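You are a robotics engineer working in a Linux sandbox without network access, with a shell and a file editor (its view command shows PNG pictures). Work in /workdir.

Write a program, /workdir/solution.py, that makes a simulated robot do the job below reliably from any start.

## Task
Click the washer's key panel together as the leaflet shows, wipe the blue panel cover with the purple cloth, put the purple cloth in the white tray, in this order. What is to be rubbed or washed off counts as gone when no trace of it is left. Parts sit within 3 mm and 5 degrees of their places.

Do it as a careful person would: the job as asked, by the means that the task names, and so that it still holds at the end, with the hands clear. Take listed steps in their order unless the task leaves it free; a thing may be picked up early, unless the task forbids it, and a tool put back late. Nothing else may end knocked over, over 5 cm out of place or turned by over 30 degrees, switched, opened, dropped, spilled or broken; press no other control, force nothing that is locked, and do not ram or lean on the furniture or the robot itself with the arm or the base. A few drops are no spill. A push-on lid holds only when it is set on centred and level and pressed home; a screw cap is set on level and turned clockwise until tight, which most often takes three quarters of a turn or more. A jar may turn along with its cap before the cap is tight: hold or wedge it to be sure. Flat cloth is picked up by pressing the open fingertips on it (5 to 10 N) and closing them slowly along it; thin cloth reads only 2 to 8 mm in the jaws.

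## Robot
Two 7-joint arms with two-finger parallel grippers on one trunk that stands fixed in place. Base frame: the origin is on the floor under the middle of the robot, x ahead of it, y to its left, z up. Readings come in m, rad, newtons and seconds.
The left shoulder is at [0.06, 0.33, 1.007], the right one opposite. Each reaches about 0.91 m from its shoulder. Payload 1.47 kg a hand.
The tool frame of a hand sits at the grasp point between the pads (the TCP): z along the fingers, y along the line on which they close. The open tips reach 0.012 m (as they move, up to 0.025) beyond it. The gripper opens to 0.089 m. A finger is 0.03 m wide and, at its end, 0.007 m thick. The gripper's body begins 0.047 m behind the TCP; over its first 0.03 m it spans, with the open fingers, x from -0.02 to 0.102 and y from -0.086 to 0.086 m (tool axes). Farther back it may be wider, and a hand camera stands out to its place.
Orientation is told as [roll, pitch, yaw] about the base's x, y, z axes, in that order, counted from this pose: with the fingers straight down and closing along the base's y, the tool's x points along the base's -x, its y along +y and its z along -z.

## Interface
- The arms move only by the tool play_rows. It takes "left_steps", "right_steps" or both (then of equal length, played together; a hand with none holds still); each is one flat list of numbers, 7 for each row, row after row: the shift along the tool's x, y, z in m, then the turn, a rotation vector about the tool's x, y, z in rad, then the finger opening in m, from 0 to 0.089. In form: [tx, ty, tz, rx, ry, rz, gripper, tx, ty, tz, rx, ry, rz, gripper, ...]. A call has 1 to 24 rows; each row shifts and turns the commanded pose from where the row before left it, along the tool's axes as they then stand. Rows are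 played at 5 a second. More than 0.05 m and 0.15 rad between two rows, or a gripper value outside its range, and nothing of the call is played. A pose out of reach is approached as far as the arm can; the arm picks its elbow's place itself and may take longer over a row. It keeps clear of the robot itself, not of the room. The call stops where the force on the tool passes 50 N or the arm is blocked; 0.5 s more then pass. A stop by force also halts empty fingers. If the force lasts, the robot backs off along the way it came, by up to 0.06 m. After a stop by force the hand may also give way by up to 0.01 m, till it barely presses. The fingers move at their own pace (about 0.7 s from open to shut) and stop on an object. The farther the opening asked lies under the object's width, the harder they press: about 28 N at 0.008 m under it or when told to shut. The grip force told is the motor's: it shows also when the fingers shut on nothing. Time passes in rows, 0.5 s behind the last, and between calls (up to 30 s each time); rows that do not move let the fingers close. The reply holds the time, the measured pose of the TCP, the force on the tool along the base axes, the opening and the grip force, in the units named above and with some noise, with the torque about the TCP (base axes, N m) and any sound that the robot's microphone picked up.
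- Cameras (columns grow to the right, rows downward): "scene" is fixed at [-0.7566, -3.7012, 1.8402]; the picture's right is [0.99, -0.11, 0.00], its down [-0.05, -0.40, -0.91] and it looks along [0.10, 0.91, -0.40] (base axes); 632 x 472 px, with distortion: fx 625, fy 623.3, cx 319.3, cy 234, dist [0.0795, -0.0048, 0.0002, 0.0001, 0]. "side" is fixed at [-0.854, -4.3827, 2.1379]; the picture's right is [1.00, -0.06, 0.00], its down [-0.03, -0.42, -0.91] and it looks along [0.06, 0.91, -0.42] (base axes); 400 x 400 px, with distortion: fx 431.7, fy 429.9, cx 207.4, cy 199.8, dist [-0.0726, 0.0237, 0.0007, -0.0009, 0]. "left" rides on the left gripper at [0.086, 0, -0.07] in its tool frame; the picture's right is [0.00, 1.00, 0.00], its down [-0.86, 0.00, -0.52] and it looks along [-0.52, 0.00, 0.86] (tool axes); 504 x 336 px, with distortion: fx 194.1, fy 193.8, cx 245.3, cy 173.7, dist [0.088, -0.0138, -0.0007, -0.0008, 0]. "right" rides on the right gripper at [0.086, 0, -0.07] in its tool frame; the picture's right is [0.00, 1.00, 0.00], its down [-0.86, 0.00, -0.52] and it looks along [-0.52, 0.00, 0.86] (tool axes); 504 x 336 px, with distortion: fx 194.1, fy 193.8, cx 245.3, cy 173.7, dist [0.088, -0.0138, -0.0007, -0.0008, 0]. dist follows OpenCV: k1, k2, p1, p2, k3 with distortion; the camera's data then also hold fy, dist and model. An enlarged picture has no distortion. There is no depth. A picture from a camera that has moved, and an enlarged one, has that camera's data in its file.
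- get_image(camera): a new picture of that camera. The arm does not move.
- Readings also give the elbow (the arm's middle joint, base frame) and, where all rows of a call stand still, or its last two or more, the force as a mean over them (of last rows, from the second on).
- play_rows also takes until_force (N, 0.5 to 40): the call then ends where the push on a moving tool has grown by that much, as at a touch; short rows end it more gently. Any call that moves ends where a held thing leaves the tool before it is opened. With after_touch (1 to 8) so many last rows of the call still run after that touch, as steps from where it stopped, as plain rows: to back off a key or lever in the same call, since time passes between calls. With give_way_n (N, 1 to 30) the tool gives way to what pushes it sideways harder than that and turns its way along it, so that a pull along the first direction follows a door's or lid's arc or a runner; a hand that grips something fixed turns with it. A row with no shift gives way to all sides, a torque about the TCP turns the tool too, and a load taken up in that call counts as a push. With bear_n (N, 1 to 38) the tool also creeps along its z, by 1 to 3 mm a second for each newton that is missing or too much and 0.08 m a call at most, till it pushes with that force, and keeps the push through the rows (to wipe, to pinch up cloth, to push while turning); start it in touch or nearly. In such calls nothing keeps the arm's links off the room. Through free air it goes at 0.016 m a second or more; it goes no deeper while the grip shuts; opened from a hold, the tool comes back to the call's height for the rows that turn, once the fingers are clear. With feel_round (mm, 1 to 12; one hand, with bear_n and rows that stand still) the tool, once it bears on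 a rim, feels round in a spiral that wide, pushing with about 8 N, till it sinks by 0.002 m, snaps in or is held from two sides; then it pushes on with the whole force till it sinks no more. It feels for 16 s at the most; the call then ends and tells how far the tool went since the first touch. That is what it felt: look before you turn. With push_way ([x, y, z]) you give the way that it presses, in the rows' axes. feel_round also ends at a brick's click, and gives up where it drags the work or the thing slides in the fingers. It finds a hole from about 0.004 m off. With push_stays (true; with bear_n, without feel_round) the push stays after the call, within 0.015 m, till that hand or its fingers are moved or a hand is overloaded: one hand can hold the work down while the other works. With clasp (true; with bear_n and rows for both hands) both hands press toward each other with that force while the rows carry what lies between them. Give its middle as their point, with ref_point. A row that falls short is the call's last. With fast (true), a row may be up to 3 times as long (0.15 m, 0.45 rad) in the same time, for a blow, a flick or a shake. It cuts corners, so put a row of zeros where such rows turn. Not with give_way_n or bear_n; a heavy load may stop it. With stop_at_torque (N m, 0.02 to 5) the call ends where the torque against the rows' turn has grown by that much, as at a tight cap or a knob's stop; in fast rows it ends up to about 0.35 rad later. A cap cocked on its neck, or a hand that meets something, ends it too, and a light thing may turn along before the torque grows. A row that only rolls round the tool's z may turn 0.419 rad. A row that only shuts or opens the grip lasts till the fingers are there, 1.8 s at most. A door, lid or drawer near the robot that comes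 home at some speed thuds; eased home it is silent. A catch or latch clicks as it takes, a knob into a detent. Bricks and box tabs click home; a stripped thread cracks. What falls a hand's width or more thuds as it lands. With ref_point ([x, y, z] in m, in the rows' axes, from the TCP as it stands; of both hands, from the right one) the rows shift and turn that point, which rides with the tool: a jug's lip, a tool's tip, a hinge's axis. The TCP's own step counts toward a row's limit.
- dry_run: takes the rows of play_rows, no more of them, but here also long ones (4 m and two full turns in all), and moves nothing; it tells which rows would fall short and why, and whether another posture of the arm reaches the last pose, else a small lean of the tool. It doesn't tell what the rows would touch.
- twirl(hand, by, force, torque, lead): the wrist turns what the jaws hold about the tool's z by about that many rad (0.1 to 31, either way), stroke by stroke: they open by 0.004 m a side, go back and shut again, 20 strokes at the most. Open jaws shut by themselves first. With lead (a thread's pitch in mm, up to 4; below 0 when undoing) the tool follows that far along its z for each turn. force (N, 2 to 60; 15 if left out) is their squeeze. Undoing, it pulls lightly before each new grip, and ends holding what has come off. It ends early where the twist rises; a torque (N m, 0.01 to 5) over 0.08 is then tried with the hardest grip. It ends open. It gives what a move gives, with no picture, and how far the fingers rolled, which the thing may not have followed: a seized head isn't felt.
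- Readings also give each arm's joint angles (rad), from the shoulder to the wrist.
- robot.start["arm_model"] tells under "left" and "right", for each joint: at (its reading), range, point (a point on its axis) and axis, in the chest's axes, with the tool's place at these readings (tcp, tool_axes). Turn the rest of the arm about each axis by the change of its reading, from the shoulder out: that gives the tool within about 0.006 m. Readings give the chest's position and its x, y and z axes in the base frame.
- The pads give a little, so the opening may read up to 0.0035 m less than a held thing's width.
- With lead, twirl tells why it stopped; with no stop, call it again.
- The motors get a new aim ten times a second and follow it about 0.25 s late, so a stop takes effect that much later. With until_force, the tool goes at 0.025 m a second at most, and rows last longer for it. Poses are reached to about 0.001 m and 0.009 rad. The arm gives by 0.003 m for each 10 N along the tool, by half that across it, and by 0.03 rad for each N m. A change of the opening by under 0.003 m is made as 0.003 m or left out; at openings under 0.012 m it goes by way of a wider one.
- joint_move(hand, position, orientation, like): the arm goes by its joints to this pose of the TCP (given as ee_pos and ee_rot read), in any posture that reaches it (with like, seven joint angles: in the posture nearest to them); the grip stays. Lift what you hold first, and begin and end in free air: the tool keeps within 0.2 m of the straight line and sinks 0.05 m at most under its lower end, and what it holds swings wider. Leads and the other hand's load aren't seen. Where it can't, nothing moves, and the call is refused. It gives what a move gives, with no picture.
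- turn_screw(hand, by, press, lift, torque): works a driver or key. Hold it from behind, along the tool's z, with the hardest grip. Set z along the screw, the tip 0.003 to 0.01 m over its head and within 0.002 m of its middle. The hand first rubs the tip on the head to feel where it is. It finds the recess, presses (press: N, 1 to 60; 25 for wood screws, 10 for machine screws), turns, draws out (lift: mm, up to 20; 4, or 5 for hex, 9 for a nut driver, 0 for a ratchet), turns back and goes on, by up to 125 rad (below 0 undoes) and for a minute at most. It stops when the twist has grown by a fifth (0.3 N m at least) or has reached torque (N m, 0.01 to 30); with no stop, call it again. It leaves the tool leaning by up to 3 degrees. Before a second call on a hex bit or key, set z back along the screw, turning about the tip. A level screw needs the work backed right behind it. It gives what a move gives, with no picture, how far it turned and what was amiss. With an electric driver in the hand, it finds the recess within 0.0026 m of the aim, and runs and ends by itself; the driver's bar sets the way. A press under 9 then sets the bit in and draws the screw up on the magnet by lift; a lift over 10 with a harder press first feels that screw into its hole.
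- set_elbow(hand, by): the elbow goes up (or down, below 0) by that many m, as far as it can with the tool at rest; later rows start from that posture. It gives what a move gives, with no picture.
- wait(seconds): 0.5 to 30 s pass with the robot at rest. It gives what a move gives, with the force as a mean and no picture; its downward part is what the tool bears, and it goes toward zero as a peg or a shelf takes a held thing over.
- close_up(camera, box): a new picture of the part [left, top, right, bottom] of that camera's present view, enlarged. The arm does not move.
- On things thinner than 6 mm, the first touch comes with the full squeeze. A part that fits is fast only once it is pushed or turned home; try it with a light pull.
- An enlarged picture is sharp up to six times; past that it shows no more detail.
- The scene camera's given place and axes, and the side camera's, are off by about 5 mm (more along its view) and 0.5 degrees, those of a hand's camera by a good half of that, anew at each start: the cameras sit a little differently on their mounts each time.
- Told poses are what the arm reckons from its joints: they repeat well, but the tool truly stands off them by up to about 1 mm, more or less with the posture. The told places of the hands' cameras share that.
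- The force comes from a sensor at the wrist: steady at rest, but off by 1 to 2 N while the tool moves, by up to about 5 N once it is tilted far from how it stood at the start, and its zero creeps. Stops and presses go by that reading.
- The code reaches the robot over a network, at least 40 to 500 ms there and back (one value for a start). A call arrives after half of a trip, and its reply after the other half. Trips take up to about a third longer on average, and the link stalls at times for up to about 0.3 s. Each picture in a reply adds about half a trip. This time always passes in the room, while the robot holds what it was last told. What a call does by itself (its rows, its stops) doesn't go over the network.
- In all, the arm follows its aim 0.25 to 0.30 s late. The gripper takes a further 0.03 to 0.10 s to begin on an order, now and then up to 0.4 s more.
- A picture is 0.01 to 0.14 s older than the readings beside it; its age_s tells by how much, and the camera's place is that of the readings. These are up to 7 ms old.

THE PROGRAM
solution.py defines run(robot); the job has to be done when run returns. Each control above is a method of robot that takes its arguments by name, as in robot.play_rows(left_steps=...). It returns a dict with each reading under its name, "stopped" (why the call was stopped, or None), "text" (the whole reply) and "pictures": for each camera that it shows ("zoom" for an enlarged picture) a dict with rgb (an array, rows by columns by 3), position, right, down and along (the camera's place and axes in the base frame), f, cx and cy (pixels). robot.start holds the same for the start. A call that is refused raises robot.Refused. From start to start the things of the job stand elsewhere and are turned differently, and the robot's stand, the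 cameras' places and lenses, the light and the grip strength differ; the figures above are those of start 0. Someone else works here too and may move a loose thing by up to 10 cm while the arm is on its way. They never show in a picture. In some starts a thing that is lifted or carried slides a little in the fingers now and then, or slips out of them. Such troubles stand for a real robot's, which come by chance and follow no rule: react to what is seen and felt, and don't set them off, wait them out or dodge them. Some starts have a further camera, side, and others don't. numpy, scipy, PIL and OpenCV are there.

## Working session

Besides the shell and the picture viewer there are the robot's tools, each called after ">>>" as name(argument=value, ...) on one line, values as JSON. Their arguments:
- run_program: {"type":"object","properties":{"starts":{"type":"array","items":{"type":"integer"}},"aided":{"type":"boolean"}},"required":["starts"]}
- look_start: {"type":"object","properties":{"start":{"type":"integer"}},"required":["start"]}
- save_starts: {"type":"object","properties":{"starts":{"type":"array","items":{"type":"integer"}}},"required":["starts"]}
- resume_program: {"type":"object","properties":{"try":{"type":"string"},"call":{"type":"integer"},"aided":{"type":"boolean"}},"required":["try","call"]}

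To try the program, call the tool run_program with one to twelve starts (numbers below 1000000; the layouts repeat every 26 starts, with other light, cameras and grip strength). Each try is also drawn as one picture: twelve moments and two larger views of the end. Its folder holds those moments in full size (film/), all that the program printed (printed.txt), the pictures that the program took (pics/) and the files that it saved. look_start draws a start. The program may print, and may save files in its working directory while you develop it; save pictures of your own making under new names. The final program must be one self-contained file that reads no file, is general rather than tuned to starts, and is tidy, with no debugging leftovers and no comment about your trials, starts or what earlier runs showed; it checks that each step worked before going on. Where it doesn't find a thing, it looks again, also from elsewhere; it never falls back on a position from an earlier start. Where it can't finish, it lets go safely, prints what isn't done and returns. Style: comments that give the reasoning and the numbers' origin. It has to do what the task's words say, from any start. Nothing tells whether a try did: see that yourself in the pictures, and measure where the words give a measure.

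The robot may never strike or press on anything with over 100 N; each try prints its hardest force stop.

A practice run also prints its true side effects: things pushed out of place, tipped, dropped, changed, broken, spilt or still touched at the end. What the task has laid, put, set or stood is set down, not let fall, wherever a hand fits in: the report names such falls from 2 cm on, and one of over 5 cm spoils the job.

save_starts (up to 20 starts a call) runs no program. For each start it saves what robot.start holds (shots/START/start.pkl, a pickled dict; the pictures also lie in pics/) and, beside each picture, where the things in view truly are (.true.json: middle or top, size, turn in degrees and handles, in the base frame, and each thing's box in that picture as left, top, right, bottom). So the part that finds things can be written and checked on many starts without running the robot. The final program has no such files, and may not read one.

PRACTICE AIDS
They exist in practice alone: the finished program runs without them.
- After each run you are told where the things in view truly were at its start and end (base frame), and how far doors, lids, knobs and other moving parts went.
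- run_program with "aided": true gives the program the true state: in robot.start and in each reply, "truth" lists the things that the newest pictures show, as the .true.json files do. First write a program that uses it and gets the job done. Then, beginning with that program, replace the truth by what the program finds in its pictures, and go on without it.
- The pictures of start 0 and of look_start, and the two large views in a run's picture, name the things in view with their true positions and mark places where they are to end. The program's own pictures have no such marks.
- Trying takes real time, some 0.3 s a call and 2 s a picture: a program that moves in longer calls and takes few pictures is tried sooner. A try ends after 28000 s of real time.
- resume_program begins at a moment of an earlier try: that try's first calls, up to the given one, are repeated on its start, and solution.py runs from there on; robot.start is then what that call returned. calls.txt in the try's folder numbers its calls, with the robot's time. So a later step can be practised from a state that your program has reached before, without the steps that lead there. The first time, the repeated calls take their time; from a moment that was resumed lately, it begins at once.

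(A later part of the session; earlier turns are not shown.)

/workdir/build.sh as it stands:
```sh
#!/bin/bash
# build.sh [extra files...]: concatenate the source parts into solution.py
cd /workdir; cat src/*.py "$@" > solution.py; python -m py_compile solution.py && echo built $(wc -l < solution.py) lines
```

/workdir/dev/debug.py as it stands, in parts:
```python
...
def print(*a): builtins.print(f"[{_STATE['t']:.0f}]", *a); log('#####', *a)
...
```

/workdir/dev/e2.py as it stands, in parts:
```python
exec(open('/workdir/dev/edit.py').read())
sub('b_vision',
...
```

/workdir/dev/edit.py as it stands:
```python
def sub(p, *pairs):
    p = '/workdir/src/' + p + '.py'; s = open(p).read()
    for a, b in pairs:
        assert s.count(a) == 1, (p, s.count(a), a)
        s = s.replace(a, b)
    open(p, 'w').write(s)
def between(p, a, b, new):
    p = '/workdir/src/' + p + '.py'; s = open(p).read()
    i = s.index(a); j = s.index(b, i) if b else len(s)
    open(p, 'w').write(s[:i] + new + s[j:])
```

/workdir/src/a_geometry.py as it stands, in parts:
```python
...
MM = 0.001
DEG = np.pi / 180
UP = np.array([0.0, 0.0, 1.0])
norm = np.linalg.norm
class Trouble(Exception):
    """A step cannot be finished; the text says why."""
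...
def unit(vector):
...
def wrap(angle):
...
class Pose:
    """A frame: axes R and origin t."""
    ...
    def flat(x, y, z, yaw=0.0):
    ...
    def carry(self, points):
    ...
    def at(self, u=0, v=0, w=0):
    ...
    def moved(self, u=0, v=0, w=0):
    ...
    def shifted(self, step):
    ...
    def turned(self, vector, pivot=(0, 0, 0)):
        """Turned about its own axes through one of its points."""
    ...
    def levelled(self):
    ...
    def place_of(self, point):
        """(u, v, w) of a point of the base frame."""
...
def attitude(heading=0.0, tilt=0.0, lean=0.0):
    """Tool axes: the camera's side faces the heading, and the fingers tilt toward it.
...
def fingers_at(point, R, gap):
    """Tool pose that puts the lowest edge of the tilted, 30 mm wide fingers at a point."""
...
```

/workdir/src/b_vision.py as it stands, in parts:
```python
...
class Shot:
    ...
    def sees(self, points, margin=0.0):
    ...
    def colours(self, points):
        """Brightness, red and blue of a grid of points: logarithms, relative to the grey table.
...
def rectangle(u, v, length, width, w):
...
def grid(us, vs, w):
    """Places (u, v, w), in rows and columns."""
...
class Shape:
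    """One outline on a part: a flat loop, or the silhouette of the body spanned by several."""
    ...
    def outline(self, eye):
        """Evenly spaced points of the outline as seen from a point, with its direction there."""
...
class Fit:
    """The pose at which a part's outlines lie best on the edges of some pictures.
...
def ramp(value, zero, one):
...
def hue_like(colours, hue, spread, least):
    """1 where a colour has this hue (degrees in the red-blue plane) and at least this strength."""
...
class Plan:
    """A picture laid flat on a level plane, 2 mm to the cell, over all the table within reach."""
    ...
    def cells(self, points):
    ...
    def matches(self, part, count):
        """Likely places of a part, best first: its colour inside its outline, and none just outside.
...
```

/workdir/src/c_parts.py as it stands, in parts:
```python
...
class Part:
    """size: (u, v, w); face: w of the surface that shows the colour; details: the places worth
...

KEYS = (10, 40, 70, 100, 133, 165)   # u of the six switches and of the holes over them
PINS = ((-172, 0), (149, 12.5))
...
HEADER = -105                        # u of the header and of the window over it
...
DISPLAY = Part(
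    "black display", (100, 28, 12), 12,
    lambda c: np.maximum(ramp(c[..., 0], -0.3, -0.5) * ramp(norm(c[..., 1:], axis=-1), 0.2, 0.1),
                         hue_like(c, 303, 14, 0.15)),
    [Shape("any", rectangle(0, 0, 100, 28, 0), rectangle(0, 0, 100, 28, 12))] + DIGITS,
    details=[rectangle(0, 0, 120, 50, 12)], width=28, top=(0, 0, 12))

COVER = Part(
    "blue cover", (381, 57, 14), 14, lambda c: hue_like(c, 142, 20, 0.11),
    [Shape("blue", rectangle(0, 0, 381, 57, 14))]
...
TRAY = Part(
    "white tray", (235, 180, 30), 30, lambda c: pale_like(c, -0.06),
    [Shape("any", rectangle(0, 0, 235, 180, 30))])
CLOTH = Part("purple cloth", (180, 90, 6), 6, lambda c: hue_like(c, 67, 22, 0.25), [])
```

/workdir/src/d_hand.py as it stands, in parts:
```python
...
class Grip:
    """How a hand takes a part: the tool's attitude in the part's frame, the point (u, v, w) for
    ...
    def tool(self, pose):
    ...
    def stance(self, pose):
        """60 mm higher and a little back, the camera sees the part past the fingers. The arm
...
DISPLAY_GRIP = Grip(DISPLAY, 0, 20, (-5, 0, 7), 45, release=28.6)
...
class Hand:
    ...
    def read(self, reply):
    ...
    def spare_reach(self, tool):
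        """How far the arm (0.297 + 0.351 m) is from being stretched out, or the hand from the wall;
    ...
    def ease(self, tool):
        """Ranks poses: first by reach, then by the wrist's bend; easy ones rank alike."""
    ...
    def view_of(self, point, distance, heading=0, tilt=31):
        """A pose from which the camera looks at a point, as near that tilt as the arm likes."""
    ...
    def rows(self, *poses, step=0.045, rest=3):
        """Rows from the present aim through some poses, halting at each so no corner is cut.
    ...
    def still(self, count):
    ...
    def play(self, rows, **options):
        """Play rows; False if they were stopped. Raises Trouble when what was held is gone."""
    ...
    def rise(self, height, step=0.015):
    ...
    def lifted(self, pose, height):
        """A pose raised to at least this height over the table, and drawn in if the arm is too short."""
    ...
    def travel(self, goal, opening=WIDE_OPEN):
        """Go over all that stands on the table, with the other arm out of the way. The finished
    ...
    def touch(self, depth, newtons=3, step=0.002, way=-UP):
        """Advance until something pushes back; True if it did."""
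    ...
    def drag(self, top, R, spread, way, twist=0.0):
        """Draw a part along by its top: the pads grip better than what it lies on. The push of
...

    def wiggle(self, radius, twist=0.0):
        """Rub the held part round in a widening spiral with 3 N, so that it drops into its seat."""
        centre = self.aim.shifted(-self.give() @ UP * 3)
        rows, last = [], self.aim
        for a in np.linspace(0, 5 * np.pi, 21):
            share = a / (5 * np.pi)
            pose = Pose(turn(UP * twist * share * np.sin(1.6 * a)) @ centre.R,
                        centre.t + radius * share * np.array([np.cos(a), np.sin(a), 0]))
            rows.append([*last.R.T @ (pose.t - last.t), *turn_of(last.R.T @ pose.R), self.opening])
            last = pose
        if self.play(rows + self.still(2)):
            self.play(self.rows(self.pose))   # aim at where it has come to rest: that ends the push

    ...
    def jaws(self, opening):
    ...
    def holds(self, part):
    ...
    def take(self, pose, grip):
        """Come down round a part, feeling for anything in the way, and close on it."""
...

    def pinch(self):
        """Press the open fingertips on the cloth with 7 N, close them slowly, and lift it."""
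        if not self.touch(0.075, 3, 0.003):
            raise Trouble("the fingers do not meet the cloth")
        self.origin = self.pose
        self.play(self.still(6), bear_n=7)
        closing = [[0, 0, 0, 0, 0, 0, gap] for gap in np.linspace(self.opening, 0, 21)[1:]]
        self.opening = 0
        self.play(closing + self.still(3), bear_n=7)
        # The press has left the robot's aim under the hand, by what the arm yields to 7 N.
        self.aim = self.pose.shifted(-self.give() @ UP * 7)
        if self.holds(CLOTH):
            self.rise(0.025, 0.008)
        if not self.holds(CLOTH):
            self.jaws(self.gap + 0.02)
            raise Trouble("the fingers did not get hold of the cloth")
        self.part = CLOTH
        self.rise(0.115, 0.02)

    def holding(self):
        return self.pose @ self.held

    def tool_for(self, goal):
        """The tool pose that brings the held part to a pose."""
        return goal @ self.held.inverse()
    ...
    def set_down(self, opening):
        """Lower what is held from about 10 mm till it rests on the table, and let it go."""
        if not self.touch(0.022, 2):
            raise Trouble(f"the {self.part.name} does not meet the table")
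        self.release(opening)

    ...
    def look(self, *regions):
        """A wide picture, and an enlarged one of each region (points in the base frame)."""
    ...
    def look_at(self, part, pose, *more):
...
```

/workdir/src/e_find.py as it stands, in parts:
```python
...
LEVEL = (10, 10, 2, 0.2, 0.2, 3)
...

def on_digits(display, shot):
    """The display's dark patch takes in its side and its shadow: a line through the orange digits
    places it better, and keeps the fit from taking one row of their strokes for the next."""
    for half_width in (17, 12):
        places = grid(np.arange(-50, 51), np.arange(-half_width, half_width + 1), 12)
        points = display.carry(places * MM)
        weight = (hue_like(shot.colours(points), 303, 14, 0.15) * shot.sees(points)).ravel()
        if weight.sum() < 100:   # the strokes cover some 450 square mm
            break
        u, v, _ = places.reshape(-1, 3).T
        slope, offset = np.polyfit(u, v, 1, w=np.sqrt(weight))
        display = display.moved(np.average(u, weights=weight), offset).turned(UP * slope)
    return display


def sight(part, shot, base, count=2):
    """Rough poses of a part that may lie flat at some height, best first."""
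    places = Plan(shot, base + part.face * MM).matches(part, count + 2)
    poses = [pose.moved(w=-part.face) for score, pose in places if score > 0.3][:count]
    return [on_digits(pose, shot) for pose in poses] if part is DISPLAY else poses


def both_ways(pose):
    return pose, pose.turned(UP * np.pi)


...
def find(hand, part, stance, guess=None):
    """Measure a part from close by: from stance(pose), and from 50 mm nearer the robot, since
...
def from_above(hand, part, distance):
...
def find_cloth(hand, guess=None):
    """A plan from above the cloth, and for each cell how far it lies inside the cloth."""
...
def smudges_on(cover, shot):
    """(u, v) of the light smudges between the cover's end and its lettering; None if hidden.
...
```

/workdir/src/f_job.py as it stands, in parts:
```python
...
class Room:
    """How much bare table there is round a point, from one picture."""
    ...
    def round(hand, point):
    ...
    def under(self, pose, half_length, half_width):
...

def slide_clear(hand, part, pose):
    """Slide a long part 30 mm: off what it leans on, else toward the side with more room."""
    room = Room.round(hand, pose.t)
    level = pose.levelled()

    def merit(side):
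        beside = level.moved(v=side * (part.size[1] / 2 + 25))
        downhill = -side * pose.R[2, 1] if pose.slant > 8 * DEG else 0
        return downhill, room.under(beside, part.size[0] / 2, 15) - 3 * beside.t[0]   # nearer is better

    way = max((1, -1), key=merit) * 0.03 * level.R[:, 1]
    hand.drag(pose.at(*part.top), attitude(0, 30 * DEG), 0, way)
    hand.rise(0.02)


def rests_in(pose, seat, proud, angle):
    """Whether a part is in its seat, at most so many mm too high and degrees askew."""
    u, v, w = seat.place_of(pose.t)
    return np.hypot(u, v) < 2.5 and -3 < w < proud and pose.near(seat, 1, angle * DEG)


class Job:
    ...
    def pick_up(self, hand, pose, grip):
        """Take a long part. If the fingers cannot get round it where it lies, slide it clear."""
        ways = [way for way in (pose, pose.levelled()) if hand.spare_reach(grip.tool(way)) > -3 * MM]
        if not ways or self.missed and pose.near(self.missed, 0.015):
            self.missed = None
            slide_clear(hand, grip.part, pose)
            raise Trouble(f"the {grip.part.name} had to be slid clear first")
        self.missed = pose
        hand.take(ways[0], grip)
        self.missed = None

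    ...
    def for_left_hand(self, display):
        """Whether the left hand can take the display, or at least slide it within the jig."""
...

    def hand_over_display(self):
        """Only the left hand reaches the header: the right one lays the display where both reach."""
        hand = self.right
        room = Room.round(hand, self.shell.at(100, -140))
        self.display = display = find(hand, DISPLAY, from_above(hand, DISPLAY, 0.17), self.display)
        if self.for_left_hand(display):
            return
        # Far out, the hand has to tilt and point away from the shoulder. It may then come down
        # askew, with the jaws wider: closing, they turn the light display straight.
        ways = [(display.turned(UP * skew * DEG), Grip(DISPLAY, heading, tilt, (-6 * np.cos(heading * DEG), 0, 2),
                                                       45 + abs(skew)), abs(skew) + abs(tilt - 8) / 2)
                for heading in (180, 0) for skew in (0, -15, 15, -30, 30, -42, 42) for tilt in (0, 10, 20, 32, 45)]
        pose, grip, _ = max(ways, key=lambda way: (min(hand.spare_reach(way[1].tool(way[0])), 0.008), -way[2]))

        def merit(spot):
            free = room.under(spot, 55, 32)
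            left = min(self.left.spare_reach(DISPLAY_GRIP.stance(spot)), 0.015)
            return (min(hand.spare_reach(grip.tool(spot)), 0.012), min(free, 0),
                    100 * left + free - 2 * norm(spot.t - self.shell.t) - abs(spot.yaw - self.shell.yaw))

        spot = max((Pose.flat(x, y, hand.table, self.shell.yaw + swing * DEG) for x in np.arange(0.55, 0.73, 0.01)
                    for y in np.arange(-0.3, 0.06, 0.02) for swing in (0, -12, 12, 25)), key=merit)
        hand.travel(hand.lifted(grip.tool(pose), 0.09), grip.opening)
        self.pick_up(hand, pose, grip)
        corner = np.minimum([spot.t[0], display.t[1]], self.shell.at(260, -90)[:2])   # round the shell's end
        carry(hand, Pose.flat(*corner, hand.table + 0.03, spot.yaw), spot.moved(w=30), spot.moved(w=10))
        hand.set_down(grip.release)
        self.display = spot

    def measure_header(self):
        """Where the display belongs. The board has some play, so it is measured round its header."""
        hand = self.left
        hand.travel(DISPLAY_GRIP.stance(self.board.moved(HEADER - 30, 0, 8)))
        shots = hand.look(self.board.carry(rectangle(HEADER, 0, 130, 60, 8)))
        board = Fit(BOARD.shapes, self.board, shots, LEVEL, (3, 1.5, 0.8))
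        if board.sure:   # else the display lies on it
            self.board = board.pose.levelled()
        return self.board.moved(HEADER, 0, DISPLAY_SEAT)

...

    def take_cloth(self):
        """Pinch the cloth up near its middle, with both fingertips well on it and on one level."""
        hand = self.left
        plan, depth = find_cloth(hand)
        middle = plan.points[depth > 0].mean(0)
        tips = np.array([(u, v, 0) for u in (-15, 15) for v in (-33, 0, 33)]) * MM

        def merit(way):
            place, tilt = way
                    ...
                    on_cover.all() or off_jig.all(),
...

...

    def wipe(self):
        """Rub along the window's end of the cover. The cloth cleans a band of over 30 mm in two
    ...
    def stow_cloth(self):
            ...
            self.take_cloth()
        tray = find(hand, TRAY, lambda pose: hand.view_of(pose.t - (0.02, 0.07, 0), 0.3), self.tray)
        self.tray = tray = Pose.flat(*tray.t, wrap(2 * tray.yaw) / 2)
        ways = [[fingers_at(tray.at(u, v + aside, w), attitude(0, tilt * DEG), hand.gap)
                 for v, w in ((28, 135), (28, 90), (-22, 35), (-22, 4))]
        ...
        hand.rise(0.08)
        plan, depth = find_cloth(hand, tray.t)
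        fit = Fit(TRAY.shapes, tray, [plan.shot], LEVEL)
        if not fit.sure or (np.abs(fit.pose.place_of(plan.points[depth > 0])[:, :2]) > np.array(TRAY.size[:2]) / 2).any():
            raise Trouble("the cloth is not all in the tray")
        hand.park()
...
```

```bash
cd /workdir; cat dev/lg.sh; for s in 56 59 64; do echo "== $s"; grep -n "fit cover" runs/035_start$s/log.txt | tail -1 | cut -c1-200; grep -n "STAGED DROP cover" runs/035_start$s/log.txt | cut -c1-100; done; dev/lg.sh 035_start56 494 650 210 | grep -v "   fit" | head -70
```

```text
#!/bin/bash
# lg.sh RUN FROM TO [width]: the log between two robot times, fits of searches left out
awk -v a=$2 -v b=$3 '$2>=a && $2<=b' /workdir/runs/$1*/log.txt | grep -v "refine<search" | awk '/find_in_hand/{n++; if(n>3) next} !/find_in_hand/{n=0} {print}' | sed 's/  */ /g; s/\[ /[/g; s/ q=\[[^]]*\]//; s/ (right hand)//; s/ (left hand)//' | cut -c1-${4:-210}
== 56
941: 444  891.6    fit cover refine<find [719.1  47.3 758. ] [ 41.7  -0.  -89.3] moved [-0.3 -0.1  0.2] [ 0.  0. -0.] share 0.92 lost 0 n 1750
701: 226  494.0 ##### STAGED DROP cover 10 [721.6  79.7 813.4] [179.9 -29.9 -90.1]
== 59
1487: 569 1314.0    fit cover refine<find [720.2  47.8 758.7] [ 42.1   0.1 -89.1] moved [ 0.  -0.2 -0. ] [-0.  -0.1  0. ] share 0.89 lost 0 n 1736
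1248: 352  892.0 ##### STAGED DROP cover 11 [739.8  78.2 812.3] [179.8 -29.9 -89.2]
== 64
652: 449  790.8    fit cover refine<find [722.1  51.1 757.7] [ 41.8  -0.2 -89.8] moved [-0.  -0.3 -0.1] [-0.1 -0.   0. ] share 0.87 lost 0 n 1670
412: 231  411.9 ##### STAGED DROP cover 12 [741.1  88.2 812.9] [179.9 -30.  -89.5]
 226 494.0 L carry<fit_cover n=4 p=[721.6 79.7 813.4] a=[-90.1 29.9 -0.1] d=[-0.5 0.1 -0. ] gap=63.6 F=[0. 0.2 0.2] e=0.25
 226 494.0 ##### STAGED DROP cover 10 [721.6 79.7 813.4] [179.9 -29.9 -90.1]
 227 495.9 L carry<fit_cover n=4 p=[721.6 79.8 813.6] a=[-90.1 29.9 -0.2] d=[-0.5 0.2 0.2] gap=16.8 F=[0. 0.5 0.6] e=0.25
 227 495.9 ##### the blue cover slipped out of the fingers
 228 497.7 L withdraw<insist n=5 p=[721.9 79.8 829.4] a=[-90.1 29.9 -0.1] d=[-0.2 0.2 -0.2] gap=16.0 F=[0.2 0. -1. ] e=0.26
 229 501.5 L travel<measure_shell n=15 p=[721.7 50.8 850.8] a=[0.1 30.9 -0.3] d=[-0.5 0.1 0.2] gap=88.8 F=[-0.1 -0.3 0.4] e=0.12
 232 501.5 PIC 57 left measure_shell<fit_cover [(332, 504), (332, 504)]
 232 501.5 fit shell measure_shell<fit_cover [759.8 50.9 750.7] [-0.1 -0.1 -90. ] moved [-0.2 0.3 -0.3] [-0.1 -0.1 -0. ] share 0.55 lost 0 n 730
 233 506.9 L travel<find n=17 p=[542.4 91.5 826.9] a=[-90.5 30.1 0.3] d=[0.3 -0.1 -0.5] gap=88.8 F=[0. 0.2 0.1] e=0.27
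 235 506.9 PIC 58 left find<fit_cover [(332, 504)]
 236 509.8 L travel<find n=7 p=[592.8 91.3 827.4] a=[-90.4 29.9 0.1] d=[0.7 -0.3 -0. ] gap=88.8 F=[0. 0.2 0.1] e=0.26
 238 509.8 PIC 59 left find<fit_cover [(332, 504)]
 238 509.8 fit cover refine<find [591.8 33.9 739.4] [0. 0. -90.3] moved [0. 0. 0.] [0. 0. 0.] share 0.00 lost 5 n 0
 239 544.3 L travel<survey n=15 p=[582.9 80.3 955.4] a=[-0.1 30.8 0.3] d=[-0.2 0.3 0.1] gap=88.8 F=[0. 0.1 -0.3] e=0.24
 240 544.3 PIC 60 left survey<leads []
 242 577.7 L travel<find n=18 p=[666.3 104.8 846.6] a=[-89.5 30.1 0.1] d=[-1.5 0.1 0.7] gap=88.8 F=[0. 0. 0.1] e=0.31
 244 577.7 PIC 61 left find<fit_cover [(332, 504)]
 245 580.2 L travel<find n=5 p=[716.9 104.5 846.3] a=[-88.9 30.1 -0.1] d=[-0.9 -0.2 0.4] gap=88.8 F=[0.2 0. -0.3] e=0.30
 247 580.2 PIC 62 left find<fit_cover [(332, 504)]
 247 580.2 fit cover refine<find [718.8 47.2 757.4] [41.5 -0.2 -89.1] moved [-0.1 -0.4 -0.4] [-0.1 -0.4 0.1] share 0.93 lost 0 n 1776
 248 584.6 L take<pick_up n=13 p=[683.7 79.8 796.3] a=[-110.1 22.1 45.8] d=[-0.1 0.3 0.1] gap=74.8 F=[-0.1 0.6 0.4] e=0.39
 249 586.5 L touch<take n=6 p=[693.4 79.7 785.7] a=[-110.1 22. 45.7] d=[0. 0. 0.] gap=74.8 F=[-0.3 0.7 0.4] e=0.39 stopped in row 6 
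 249 586.5 ##### the fingers met something on the way to the blue cover
 250 588.8 L withdraw<insist n=8 p=[692.8 79.8 829.1] a=[-110.1 22.1 45.8] d=[-0.6 0.1 -0.5] gap=74.8 F=[0.3 0.2 0.2] e=0.38
 251 594.4 L travel<measure_shell n=24 p=[722.7 51. 849.4] a=[0.1 31. -0.4] d=[0.1 0.1 -1. ] gap=88.8 F=[0.2 0.3 -0.1] e=0.11
 254 594.4 PIC 63 left measure_shell<fit_cover [(332, 504), (332, 504)]
 254 594.4 fit shell measure_shell<fit_cover [759.8 50.7 750.9] [-0.1 -0.1 -90. ] moved [0.3 -0. 0.2] [-0.1 -0.1 -0. ] share 0.58 lost 0 n 769
 255 599.3 L travel<find n=15 p=[667.3 105.2 845.9] a=[-89. 30. 0.] d=[-0.6 0.3 0.5] gap=88.8 F=[0.6 0. 0.2] e=0.23
 257 599.3 PIC 64 left find<fit_cover [(332, 504)]
 258 601.7 L travel<find n=5 p=[717.4 104. 844.9] a=[-89. 30. 0.] d=[-0.5 -0.9 -0.5] gap=88.8 F=[-0.4 0.1 -0.2] e=0.24
 260 601.7 PIC 65 left find<fit_cover [(332, 504)]
 260 601.7 fit cover refine<find [718.8 47. 757. ] [41.4 -0.4 -89.1] moved [0.2 -0.3 -0.3] [-0.1 -0.1 0.1] share 0.94 lost 0 n 1773
 261 606.3 L travel<round n=15 p=[681.5 46.6 935.2] a=[-0.4 30.8 0.3] d=[-0.3 -0.4 -0.1] gap=88.8 F=[0. 0.2 -0.1] e=0.12
 262 606.3 PIC 66 left round<slide_clear []
 263 609.1 L travel<feel_for n=8 p=[710.3 59.3 806.3] a=[-0.1 30.2 0.1] d=[0.1 0.4 -0.6] gap=0.0 F=[0.3 0.4 0.2] e=0.11
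 264 610.1 L feel_for<drag n=1 p=[710.3 59.3 806.4] a=[-0.1 30.2 0.1] d=[0.1 0.2 -0.2] gap=0.0 F=[0.5 0.3 0.2] e=0.11
 265 612.1 L touch<feel_for n=22 p=[710.3 59.4 803.8] a=[-0.1 30.2 0.1] d=[0. 0. 0.] gap=0.0 F=[0. 0.5 0.7] e=0.11 stopped in row 6 
 266 613.5 L feel_for<drag n=3 p=[710.6 59.3 804.1] a=[-0.1 30.2 0.1] d=[0.3 -0.1 0.3] gap=0.0 F=[0.3 0.6 0.1] e=0.11
 267 615.2 L bear<drag n=5 p=[709.9 59.2 803.2] a=[-0. 30.4 -0.2] d=[0.8 -0.7 3.3] gap=0.0 F=[0.4 0.9 3.5] e=0.11
 268 617.4 L drag<slide_clear n=7 p=[702.2 59.5 799.9] a=[-0.1 30. -0.1] d=[0.6 -0.3 -0. ] gap=0.0 F=[0.7 0.2 -0.3] e=0.11
 269 619.1 L bear<drag n=5 p=[700.7 59.7 796.3] a=[-0.1 30.2 -0.1] d=[0.4 -0.6 0.5] gap=0.0 F=[-0.5 -0.3 2. ] e=0.11
 270 621.3 L drag<slide_clear n=7 p=[693.1 59.8 795.7] a=[-0.1 30. -0.1] d=[0.3 -0.4 -0.1] gap=0.0 F=[0. 0.3 0. ] e=0.11
 271 623.1 L bear<drag n=5 p=[692.1 60.8 791.5] a=[-0.1 30. -0.1] d=[0.5 0.1 -0.4] gap=0.0 F=[-0.1 0.4 0.1] e=0.11
 272 625.2 L drag<slide_clear n=7 p=[685.1 60.5 791.5] a=[-0.1 30. -0.1] d=[1. -0.1 -0.4] gap=0.0 F=[0. 0. -0.2] e=0.11
 273 627.0 L bear<drag n=5 p=[683.8 61.4 787.8] a=[-0.1 30. -0.1] d=[1. 0.2 -0.1] gap=0.0 F=[-0.1 -0.1 0. ] e=0.11
 274 629.1 L drag<slide_clear n=7 p=[676.4 61.5 787.4] a=[-0.1 30. -0.1] d=[1.1 0.5 -0.5] gap=0.0 F=[-0.1 -0.1 -0.1] e=0.11
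 275 630.9 L rise<slide_clear n=5 p=[676.1 61.2 807.6] a=[-0.1 30. -0.1] d=[0.8 0.2 -0.3] gap=0.0 F=[-0.3 0.1 -0.1] e=0.11
 275 630.9 ##### the blue cover had to be slid clear first
 276 632.9 L withdraw<insist n=6 p=[675.9 61.5 829. ] a=[-0.1 30. -0.1] d=[0.2 0.4 -0.6] gap=0.0 F=[0.3 0.2 -0.2] e=0.11
 277 634.6 L travel<measure_shell n=5 p=[722.8 50.4 849.9] a=[0.1 30.9 -0.3] d=[0.3 -0.3 -0.7] gap=88.8 F=[0.1 0.4 0.2] e=0.11
 280 634.6 PIC 67 left measure_shell<fit_cover [(332, 504), (332, 504)]
 280 634.6 fit shell measure_shell<fit_cover [759.8 50.8 750.8] [-0.1 -0.1 -90. ] moved [-0.1 -0. -0.1] [-0.1 -0.1 0. ] share 0.56 lost 0 n 735
 281 639.5 L travel<find n=15 p=[668.2 105.3 845.2] a=[-89.2 30.1 0.1] d=[0.3 0.6 0.2] gap=88.8 F=[-0.2 0.1 -0.2] e=0.25
 283 639.5 PIC 68 left find<fit_cover [(332, 504)]
 284 642.0 L travel<find n=5 p=[717.3 104.5 845.6] a=[-89.1 29.9 -0. ] d=[-0.6 -0.2 0.6] gap=88.8 F=[0.2 0.2 -0.2] e=0.25
 286 642.0 PIC 69 left find<fit_cover [(332, 504)]
 286 642.0 fit cover refine<find [719.3 47.1 757.5] [41.6 -0.2 -89.3] moved [-0.1 0.7 0. ] [0.2 0.1 -0.2] share 0.93 lost 0 n 1747
 287 646.4 L take<pick_up n=13 p=[684.3 79.7 796.1] a=[-110.1 21.9 45.7] d=[-0. 0.2 -0.2] gap=74.8 F=[-0.4 0. 0.2] e=0.15
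 288 648.2 L touch<take n=6 p=[693.3 80. 785.6] a=[-110.1 21.9 45.6] d=[0. 0. 0.] gap=74.8 F=[-0.8 0.4 1.5] e=0.15 stopped in row 5 
 288 648.2 ##### the fingers met something on the way to the blue cover
```

```bash
cd /workdir; for d in runs/0[0-3]*_start*; do if [ -f $d/printed.txt ] && ! grep -q STAGED $d/printed.txt; then l=$(grep -i "slipped\|left the tool" $d/printed.txt | head -3 | cut -c1-70 | tr '\n' '|'); n=$(grep -c Done $d/printed.txt); [ "$n" -ge 3 -o -n "$l" ] && echo "$d done=$n $l"; fi; done | head -80
```

```text
runs/012_start1 done=0   [go] t=148.5 p=[699.1  55.4 822.3] dc=[0. 0. 0.] dr=[0. 0. 0.] gap=0|
runs/014_start1 done=0   [shift] t=206.0 p=[568.1  80.7 828.4] dc=[0. 0. 0.] dr=[0. 0. 0.] ga|  [press 12] t=373.0 p=[761.1 -26.5 804. ] dc=[0. 0. 0.] dr=[0. 0. 0.]|  [shift] t=378.2 p=[763.  -27.9 823.2] dc=[0. 0. 0.] dr=[0. 0. 0.] ga|
runs/021_start31 done=1 [128]   the black display slipped out of the fingers: once more|
runs/023_start30 done=4 
runs/028_start40 done=10 [201]   the blue cover slipped out of the fingers: once more|
runs/030_start45 done=12 [122]   the black display slipped out of the fingers: once more|
runs/030_start47 done=12 
runs/030_start48 done=12 
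runs/030_start49 done=12 
runs/030_start50 done=1 [141]   the black display slipped out of the fingers: once more|
runs/030_start51 done=12 
runs/030_start52 done=8 [558]   the green cap slipped out of the fingers: once more|
runs/034_start46 done=12 
runs/034_start50 done=12 [81]   the green circuit board slipped out of the fingers|
runs/034_start52 done=12 
runs/034_start53 done=12 
runs/034_start54 done=12 [230]   the black display slipped out of the fingers|[543]   the cap slipped out of the fingers|
runs/034_start55 done=12 
```

```bash
cd /workdir; cat runs/035_start60/printed.txt | cut -c1-140 | head; grep "PIC" runs/035_start60/log.txt | sed -n 26,44p | cut -c1-100; python dev/pics.py 035_start60 34 35 36 36.1 37 37.1 cols=3 w=504; cat dev/lib.py dev/pics.py
```

```text
[0] plan {'board': [6], 'displayR': [13], 'display': [3], 'cover': [3], 'cap': [47, 66], 'cloth': [79]}
[105] STAGED DROP board 6 [711.9 106.7 815.4] [179.8 -15.   -1.4]
[107]   the green circuit board slipped out of the fingers
[150] Done: the board on its pins
[213] STAGED DROP displayR 13 [ 670.2 -113.5  801. ] [180.  -10.   89.8]
[215]   the black display slipped out of the fingers
[353]   the black display is not to be found within the right hand's reach
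[519]   the black display is not to be found within the right hand's reach
[594]   the black display is not to be found within the right hand's reach
[670]   the black display is not to be found within the right hand's reach
  87  138.7 PIC 26 left lower_into_seat<fit_board []
  92  147.8 PIC 27 left find<fit_board []
  94  149.9 PIC 28 left find<fit_board []
  98  158.0 PIC 29 right round<hand_over_display []
 100  161.0 PIC 30 right survey<leads []
 103  186.3 PIC 31 right find<hand_over_display [(332, 504)]
 107  190.8 PIC 32 right find<hand_over_display [(332, 504)]
 119  221.3 PIC 33 right round<hand_over_display []
 122  224.9 PIC 34 right find<hand_over_display [(332, 504)]
 126  229.4 PIC 35 right find<hand_over_display [(332, 504)]
 129  257.6 PIC 36 right survey<leads []
 131  284.9 PIC 37 right survey<leads []
 133  307.9 PIC 38 right survey<leads []
 135  329.2 PIC 39 right survey<leads []
 137  352.7 PIC 40 right survey<leads []
 140  382.3 PIC 41 right round<hand_over_display []
 143  385.8 PIC 42 right find<hand_over_display [(332, 504)]
 147  390.4 PIC 43 right find<hand_over_display [(332, 504)]
 150  416.3 PIC 44 right survey<leads []
import pickle, glob, time, sys, os
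for f in sorted(glob.glob('/workdir/src/*.py')): exec(open(f).read())
np.set_printoptions(suppress=True, linewidth=220, precision=2)
def show(p): return f"{(p.t*1000).round(1)} {np.degrees(Rotation.from_matrix(p.R).as_euler('xyz')).round(1)}"
def R_(run): return glob.glob(f'/workdir/runs/{run}*')[0]
class Pic:
    def __init__(s, run, n):
        d = pickle.load(open(f'{R_(run)}/shots/{n:03d}.pkl', 'rb')); s.__dict__.update(d)
        s.shots = [Shot(p, d['gap'], Pose(*d['mount']), d['tint']) for p in d['pics']]
        s.tool, s.held = Pose(*d['tool']), Pose(*d['held']); s.expected = s.tool @ s.held
def features(shapes, pose, shots):
    out = {}
    for sh in shots:
        e = find_edges(shapes, pose, sh, 0.8*MM)
        if not e: continue
        miss = ((sh.project(pose.carry(e[0])) - e[1]) * e[2]).sum(1) / e[3]
        met = (e[4] > 0) & (abs(miss) < np.maximum(0.4*MM, 0.6/e[3]))
        for k in set(e[5]): out.setdefault(int(k), []).extend(zip(met[e[5] == k], miss[e[5] == k]*1000))
    return {k: (len(v), round(float(np.mean([a for a, b in v])), 2), round(float(np.median([b for a, b in v])), 2)) for k, v in sorted(out.items())}
def draw(shot, shapes=(), pose=None, k=1.5, w=None):
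    if w: k = w/shot.rgb.shape[1]
    im = cv2.resize(shot.rgb.astype(np.uint8)[:, :, ::-1], None, fx=k, fy=k, interpolation=cv2.INTER_CUBIC)
    for sh in shapes:
        P, _ = sh.outline(pose.inverse().carry(shot.pose.t)); W = pose.carry(P)
        for (u, v), ok in zip(shot.project(W), shot.sees(W)):
            if abs(u) < 2000 and abs(v) < 2000: cv2.circle(im, (int(round(((u+.5)*k-.5)*8)), int(round(((v+.5)*k-.5)*8))), 5, (0, 255, 255) if ok else (0, 0, 255), -1, cv2.LINE_AA, 3)
    return im
def sheet(ims, cols=3, w=504, out='/workdir/pics/a.png', labels=None):
    h = int(w*2/3); cs = []
    for i, im in enumerate(ims):
        k = min(w/im.shape[1], h/im.shape[0]); im = cv2.resize(im, None, fx=k, fy=k, interpolation=cv2.INTER_AREA if k < 1 else cv2.INTER_CUBIC)[:h, :w]
        c = np.zeros((h, w, 3), np.uint8); c[:im.shape[0], :im.shape[1]] = im
        if labels: cv2.putText(c, str(labels[i]), (4, 16), 0, 0.5, (0, 255, 255), 1)
        cs.append(c)
    while len(cs) % cols: cs.append(np.zeros_like(cs[0]))
    cv2.imwrite(out, np.vstack([np.hstack(cs[i:i+cols]) for i in range(0, len(cs), cols)]))
"pics.py RUN N[.k] ... [cols=3] [w=504]: contact sheet of the program's pictures"
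exec(open('/workdir/dev/lib.py').read())
opt = dict(a.split('=') for a in sys.argv[1:] if '=' in a); args = [a for a in sys.argv[1:] if '=' not in a]; ims = []; labels = []
for a in args:
    if 'start' in a: run = a; continue
    n, _, k = a.partition('.'); p = Pic(run, int(n))
    for i, s in enumerate(p.shots):
        if k == '' or int(k) == i: ims.append(draw(s, k=1)); labels.append(f'{run[-6:]} {n}.{i} {p.who}')
sheet(ims, int(opt.get('cols', 3)), int(opt.get('w', 504)), labels=labels)
```

View /workdir/pics/a.png

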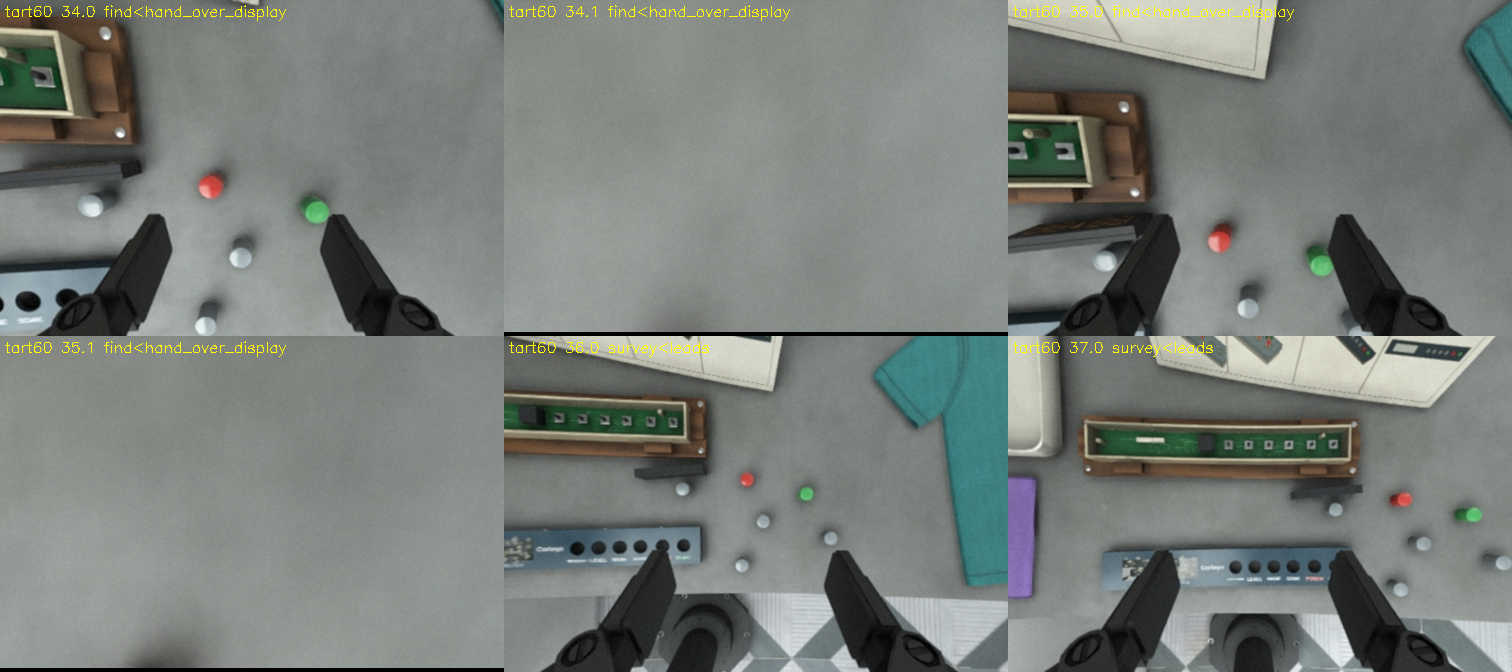

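```bash
cd /workdir; cp -r src src_v2; cat > dev/e40.py <<'EOF'
exec(open('/workdir/dev/edit.py').read())
sub('c_parts', ('''COVER = Part(
    "blue cover"''', '''DISPLAY_ON_EDGE = Part(
    "display on its edge", (100, 12, 28), 28, DISPLAY.colour,
    [Shape("any", rectangle(0, 0, 100, 12, 0), rectangle(0, 0, 100, 12, 28))],
    details=[rectangle(0, 0, 120, 60, 14)], width=12)

COVER = Part(
    "blue cover"'''),
 ('''    lambda c: np.maximum(ramp(c[..., 0], -0.3, -0.5) * ramp(norm(c[..., 1:], axis=-1), 0.2, 0.1),
                         hue_like(c, 303, 14, 0.15)),
''', '''    lambda c: np.maximum(ramp(c[..., 0], -0.3, -0.5) * ramp(norm(c[..., 1:], axis=-1), 0.2, 0.1), orange(c)),
'''),
 ('''KEYS = (10,''', '''def orange(colours):
    """The display's digits."""
    return hue_like(colours, 303, 14, 0.15)


KEYS = (10,'''))
between('e_find', 'def on_digits', 'def both_ways', '''def on_digits(display, shot):
    """The display's dark patch takes in its side and its shadow: a line through the orange digits
    places it better, and keeps the fit from taking one row of their strokes for the next."""
    for half_width in (17, 12):
        places = grid(np.arange(-50, 51), np.arange(-half_width, half_width + 1), 12)
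        points = display.carry(places * MM)
        weight = (orange(shot.colours(points)) * shot.sees(points)).ravel()
        if weight.sum() < 100:   # the strokes cover some 450 square mm
            return None
        u, v, _ = places.reshape(-1, 3).T
        slope, offset = np.polyfit(u, v, 1, w=np.sqrt(weight))
        display = display.moved(np.average(u, weights=weight), offset).turned(UP * slope)
    return display


def sight(part, shot, base, count=2):
    """Rough poses of a part that may lie flat at some height, best first."""
    places = Plan(shot, base + part.face * MM).matches(part, count + 4)
    poses = [pose.moved(w=-part.face) for score, pose in places if score > 0.3]
    if part is DISPLAY:   # shadows are as dark, so patches with digits go first
        poses = [pose for pose in (on_digits(patch, shot) for patch in poses) if pose] or poses
    return poses[:count]


''')
sub('d_hand', ('''    def wiggle(self''', '''    def shove(self, edge, R, way):
        """Push a part by an upper edge with the side of the closed fingers. They come down 10 mm
        clear of it, till they are 8 mm under it or just over what lies behind."""
        run_up = 0.017 * unit(way)
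        self.travel(fingers_at(edge - run_up + 0.012 * UP, R, 0), 0)
        if self.touch(0.02, 2):
            self.rise(0.002)
        self.play(self.rows(self.aim.shifted(run_up + way), step=0.004), until_force=8)

    def wiggle(self'''))
between('d_hand', '    def pinch(self)', '    def holding(self)', '''    def pinch(self):
        """Press the open fingertips on the cloth with 7 N, close them slowly, and lift it."""
        self.play(self.still(2))
        zero = self.force
        if not self.touch(0.075, 3, 0.003):
            raise Trouble("the fingers do not meet the cloth")
        self.origin = self.pose
        self.play(self.still(6), bear_n=7)
        closing = [[0, 0, 0, 0, 0, 0, gap] for gap in np.linspace(self.opening, 0, 21)[1:]]
        self.opening = 0
        self.play(closing + self.still(3), bear_n=7)
        if not self.holds(CLOTH):
            self.jaws(self.gap + 0.02)
        self.play(self.rows(self.aim.shifted(0.03 * UP), step=0.008, rest=5))
        self.aim = self.pose   # the press has moved the robot's aim; in free air the hand shows it
        if not self.holds(CLOTH):
            raise Trouble("the fingers did not get hold of the cloth")
        self.part = CLOTH
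        if zero[2] - self.force[2] > 1:   # the cloth weighs next to nothing, the tray 1.6 N
            self.set_down(self.gap + 0.02)
            raise Trouble("the fingers had caught something under the cloth")
        self.rise(0.115, 0.02)

''')
sub('d_hand', ('''        """Lower what is held from about 10 mm till it rests on the table, and let it go."""
        if not self.touch(0.022, 2):''', '''        """Lower what is held just over the table till it rests, and let it go."""
        if not self.touch(0.03, 2):'''))
between('f_job', 'def slide_clear', 'def rests_in', '''def alongside(hand, part):
    """An attitude for shoving a part sideways: the closed fingers are thin across it."""
    return max((way.R @ attitude(0, tilt * DEG) for way in both_ways(part.levelled()) for tilt in (30, 15, 45)),
               key=lambda R: hand.ease(Pose(R, part.at(w=40))))


def slide_clear(hand, part, pose):
    """Slide a long part 30 mm: off what it leans on, else toward the side with more room."""
    room = Room.round(hand, pose.t)
    level = pose.levelled()

    def merit(side):
        beside = level.moved(v=side * (part.size[1] / 2 + 25))
        downhill = -side * pose.R[2, 1] if pose.slant > 8 * DEG else 0
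        return downhill, round(room.under(beside, part.size[0] / 2, 15), 1), -beside.t[0]

    side = max((1, -1), key=merit)
    top = pose.at(*part.top)
    edge = top - side * part.width / 2 * pose.R[:, 1]
    if edge[2] > hand.table + 0.041:   # over the shell's rim: it leans too steeply to be drawn off
        hand.shove(edge, alongside(hand, pose), side * 0.03 * level.R[:, 1])
    else:
        hand.drag(top, attitude(0, 30 * DEG), 0, side * 0.03 * pose.R[:, 1])
    hand.rise(0.02)


def lay_on_back(hand, display):
    """Push over a display that stands on its edge in the open, from the side with the digits."""
    near = -np.sign(display.R[0, 1])
    hand.travel(hand.view_of(display.at(0, near * 110), 0.17))
    shot = hand.look_at(DISPLAY_ON_EDGE, display)[1]
    face = display.moved(0, near * 6, 14).turned([np.pi / 2, 0, 0])
    points = face.carry(grid(np.arange(-50, 51), np.arange(-14, 15), 0) * MM)
    side = near if orange(shot.colours(points)).sum() > 100 else -near   # as in on_digits
    hand.shove(display.at(0, side * 6, 28), alongside(hand, display), -side * 0.012 * display.R[:, 1])
    hand.rise(0.02)
    return display.moved(v=-side * 20)


''')
between('f_job', '    def hand_over_display', '    def measure_header', '''    def look_for_display(self):
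        """It lies on the right at first. After a fall it may be anywhere, and stand on its edge."""
        for part, hand in product((DISPLAY, DISPLAY_ON_EDGE), (self.right, self.left)):
            try:
                return hand, part, find(hand, part, from_above(hand, part, 0.17), self.display)
            except Trouble as trouble:
                print(f"  {trouble}")
        raise Trouble("neither hand finds the display")

    def hand_over_display(self):
        """Only the left hand reaches the header: lay the display flat where that hand can take it."""
        room = Room.round(self.right, self.shell.at(100, -140))
        hand, part, display = self.look_for_display()
        self.display = display if part is DISPLAY else None
        if self.for_left_hand(self.display):
            return
        # Far out, the hand has to tilt and point away from the shoulder. It may then come down
        # askew, with the jaws wider: closing, they turn the light display straight.
        ways = [(display.turned(UP * skew * DEG), abs(skew) + abs(tilt - 8) / 2,
                 Grip(part, heading, tilt, (-6 * np.cos(heading * DEG), 0, part.size[2] - 10),
                      part.size[1] + 17 + abs(skew)))
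                for heading in (180, 0) for skew in (0, -15, 15, -30, 30, -42, 42) for tilt in (0, 10, 20, 32, 45)]
        pose, _, grip = max(ways, key=lambda way: (min(hand.spare_reach(way[2].tool(way[0])), 0.008), -way[1]))

        def merit(spot):
            free = room.under(spot, 55, 32)
            left = min(self.left.spare_reach(DISPLAY_GRIP.stance(spot)), 0.015)
            return (min(hand.spare_reach(grip.tool(spot)), 0.012), min(free, 0),
                    100 * left + free - 2 * norm(spot.t - self.shell.t) - abs(spot.yaw - self.shell.yaw))

        spot = max((Pose.flat(x, y, hand.table, self.shell.yaw + swing * DEG) for x in np.arange(0.55, 0.73, 0.01)
                    for y in np.arange(-0.3, 0.06, 0.02) for swing in (0, -12, 12, 25)), key=merit)
        hand.travel(hand.lifted(grip.tool(pose), 0.09), grip.opening)
        self.pick_up(hand, pose, grip)
        # Toward the robot first, then along the shell: just over the caps, or over the shell if need be.
        height = 30 if self.shell.place_of(display.t)[0] > 250 else 45
        corner = Pose.flat(min(spot.t[0], self.shell.at(v=-90)[0]), display.t[1], hand.table, spot.yaw)
        carry(hand, corner.moved(w=height), spot.moved(w=30), spot.moved(w=10))
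        hand.set_down(grip.release)
        self.display = spot if part is DISPLAY else lay_on_back(hand, spot)

''')
sub('f_job', ('''        if not ways or self.missed and pose.near(self.missed, 0.015):
''', '''        if grip.part.top and (not ways or self.missed and pose.near(self.missed, 0.015)):
'''), ('''        hand.take(ways[0], grip)''', '''        hand.take(ways[0] if ways else pose, grip)'''))
between('f_job', '    def take_cloth', '    def wipe(self)', '''    def find_tray(self):
        """Look from well in front of it, so that the hanging cloth hides none of it."""
        hand = self.left
        tray = find(hand, TRAY, lambda pose: hand.view_of(pose.t - (0.16, 0.04, 0), 0.3, 0, 41), self.tray)
        self.tray = Pose.flat(*tray.t, wrap(2 * tray.yaw) / 2)

    def in_tray(self, points):
        """How far (mm) points lie within the tray's outline."""
        return (np.array(TRAY.size[:2]) / 2 - np.abs(self.tray.place_of(points)[:, :2])).min(1)

    def take_cloth(self):
        """Pinch the cloth up near its middle, with both fingertips well on it and on one level:
        after a fall it may lie across the panel, or across the tray's wall (18 mm with its slope)."""
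        hand = self.left
        self.find_tray()
        plan, depth = find_cloth(hand)
        middle = plan.points[depth > 0].mean(0)

        def merit(way):
            place, tilt = way
            tips = place.carry(grid((-15, 15), (-35, 0, 35), 0).reshape(-1, 3) * MM)
            u, v, _ = self.cover.place_of(tips).T
            on_cover, off_jig = (abs(v) < 26) & (abs(u + 97) < 90), (abs(v) > 55) | (abs(u) > 220)
            inside, on_cloth = self.in_tray(tips), np.minimum(depth[plan.cells(tips)], 0.025)
            return (min(hand.spare_reach(fingers_at(place.t, attitude(place.yaw, tilt), 0)), 0.01),
                    (on_cover.all() or off_jig.all()) and (inside.min() > 18 or inside.max() < -6),
                    not (self.missed and place.near(self.missed, 0.02, 40 * DEG)),
                    on_cloth.min() + on_cloth.mean() - 0.4 * norm(place.t - middle) - 0.01 * tilt)

        place, tilt = max(((Pose.flat(*middle + (x, y, 0), heading * DEG), tilt * DEG)
                           for x in np.arange(-4, 5) * 0.015 for y in np.arange(-4, 5) * 0.015
                           for heading in range(-90, 76, 15) for tilt in (0, 15, 30, 45)), key=merit)
        hand.travel(fingers_at(place.t + 0.05 * UP, attitude(place.yaw, tilt), 0.06), 0.06)
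        self.missed = place
        hand.pinch()
        self.missed = None

    def smudges(self):
        """Look at the window past the hanging cloth, and tell where (u, v) it is not clean."""
        hand = self.left
        body = Shape("blue", rectangle(0, 0, 381, 57, 0), rectangle(0, 0, 381, 57, 14))
        for u, v in ((HEADER, -120), (HEADER, -150), (HEADER - 90, 0)):
            hand.travel(hand.view_of(self.cover.at(u, v, 14), 0.21, self.cover.yaw / DEG, 26))
            shots = hand.look(self.cover.carry(rectangle(HEADER, 0, 190, 70, 14)))
            fit = Fit([body], self.cover, shots, (2, 2, 1, 0.2, 0.2, 0.3), (3, 1.5, 0.8))
            found = smudges_on(fit.pose, shots[1])
            if found is not None:
                return found
        raise Trouble("the cover's window is hidden")

''')
sub('f_job', ('''        tray = find(hand, TRAY, lambda pose: hand.view_of(pose.t - (0.02, 0.07, 0), 0.3), self.tray)
        self.tray = tray = Pose.flat(*tray.t, wrap(2 * tray.yaw) / 2)
        ways = [[fingers_at(tray.at(''', '''        self.find_tray()
        ways = [[fingers_at(self.tray.at('''),
('''        plan, depth = find_cloth(hand, tray.t)
        fit = Fit(TRAY.shapes, tray, [plan.shot], LEVEL)
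        if not fit.sure or (np.abs(fit.pose.place_of(plan.points[depth > 0])[:, :2]) > np.array(TRAY.size[:2]) / 2).any():
''', '''        plan, depth = find_cloth(hand, self.tray.t)
        fit = Fit(TRAY.shapes, self.tray, [plan.shot], LEVEL)
        self.tray = fit.pose
        if not fit.sure or self.in_tray(plan.points[depth > 0]).min() < 0:
'''))
EOF
python dev/e40.py && ./build.sh && python dev/names.py; grep -n "PIC" runs/035_start60/log.txt | tail -3; ls runs/035_start60/state*; grep -n "STAGED DROP displayR" -A2 runs/035_start60/log.txt | cut -c1-150; grep -n "STAGED DROP cover" -A3 runs/035_start{59,64}/log.txt | cut -c1-120
```

```text
built 1757 lines
undefined set()
unused {'run'}
unknown attrs {'CELL'} stored unused set()
long lines [(1501, 121), (1599, 123)]
4726: 349 1276.1 PIC 120 right survey<leads []
4768: 351 1285.0 PIC 121 right survey<leads []
4854: 353 1295.9 PIC 122 right survey<leads []
runs/035_start60/state_20.pkl
runs/035_start60/state_39.pkl
runs/035_start60/state_94.pkl
232: 115  213.0 ##### STAGED DROP displayR 13 [ 670.2 -113.5  801. ] [180.  -10.   89.8]
233- 116  214.9 R carry<hand_over_display n=4 p=[ 670.2 -113.5  801. ] a=[89.8 10.  -0. ] d=[ 0.5 -0.4  0.5] gap=0.0 F=[ 0.1 -0.2 -0.3] q=[-0.2  0.9  
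234- 116  214.9 #####   the black display slipped out of the fingers
runs/035_start59/log.txt:1248: 352  892.0 ##### STAGED DROP cover 11 [739.8  78.2 812.3] [179.8 -29.9 -89.2]
runs/035_start59/log.txt-1249- 353  894.3 L carry<fit_cover n=4 p=[741.1  77.7 817.1] a=[-89.3  30.    0.2] d=[ 1.  -0.2
runs/035_start59/log.txt-1250- 353  894.3 #####   the blue cover slipped out of the fingers
runs/035_start59/log.txt-1251- 354  895.6 L withdraw<insist n=5 p=[739.3  78.  829.3] a=[-89.1  29.9  -0.2] d=[0. 0. 0.]
--
runs/035_start64/log.txt:412: 231  411.9 ##### STAGED DROP cover 12 [741.1  88.2 812.9] [179.9 -30.  -89.5]
runs/035_start64/log.txt-413- 232  414.0 L carry<fit_cover n=4 p=[742.   88.4 817. ] a=[-89.6  30.1   0.1] d=[ 1.3 -0.4 
runs/035_start64/log.txt-414- 232  414.0 #####   the blue cover slipped out of the fingers
runs/035_start64/log.txt-415- 233  415.7 L withdraw<insist n=5 p=[741.1  88.4 829. ] a=[-89.5  30.   -0.1] d=[ 0.4 -0.4 
```

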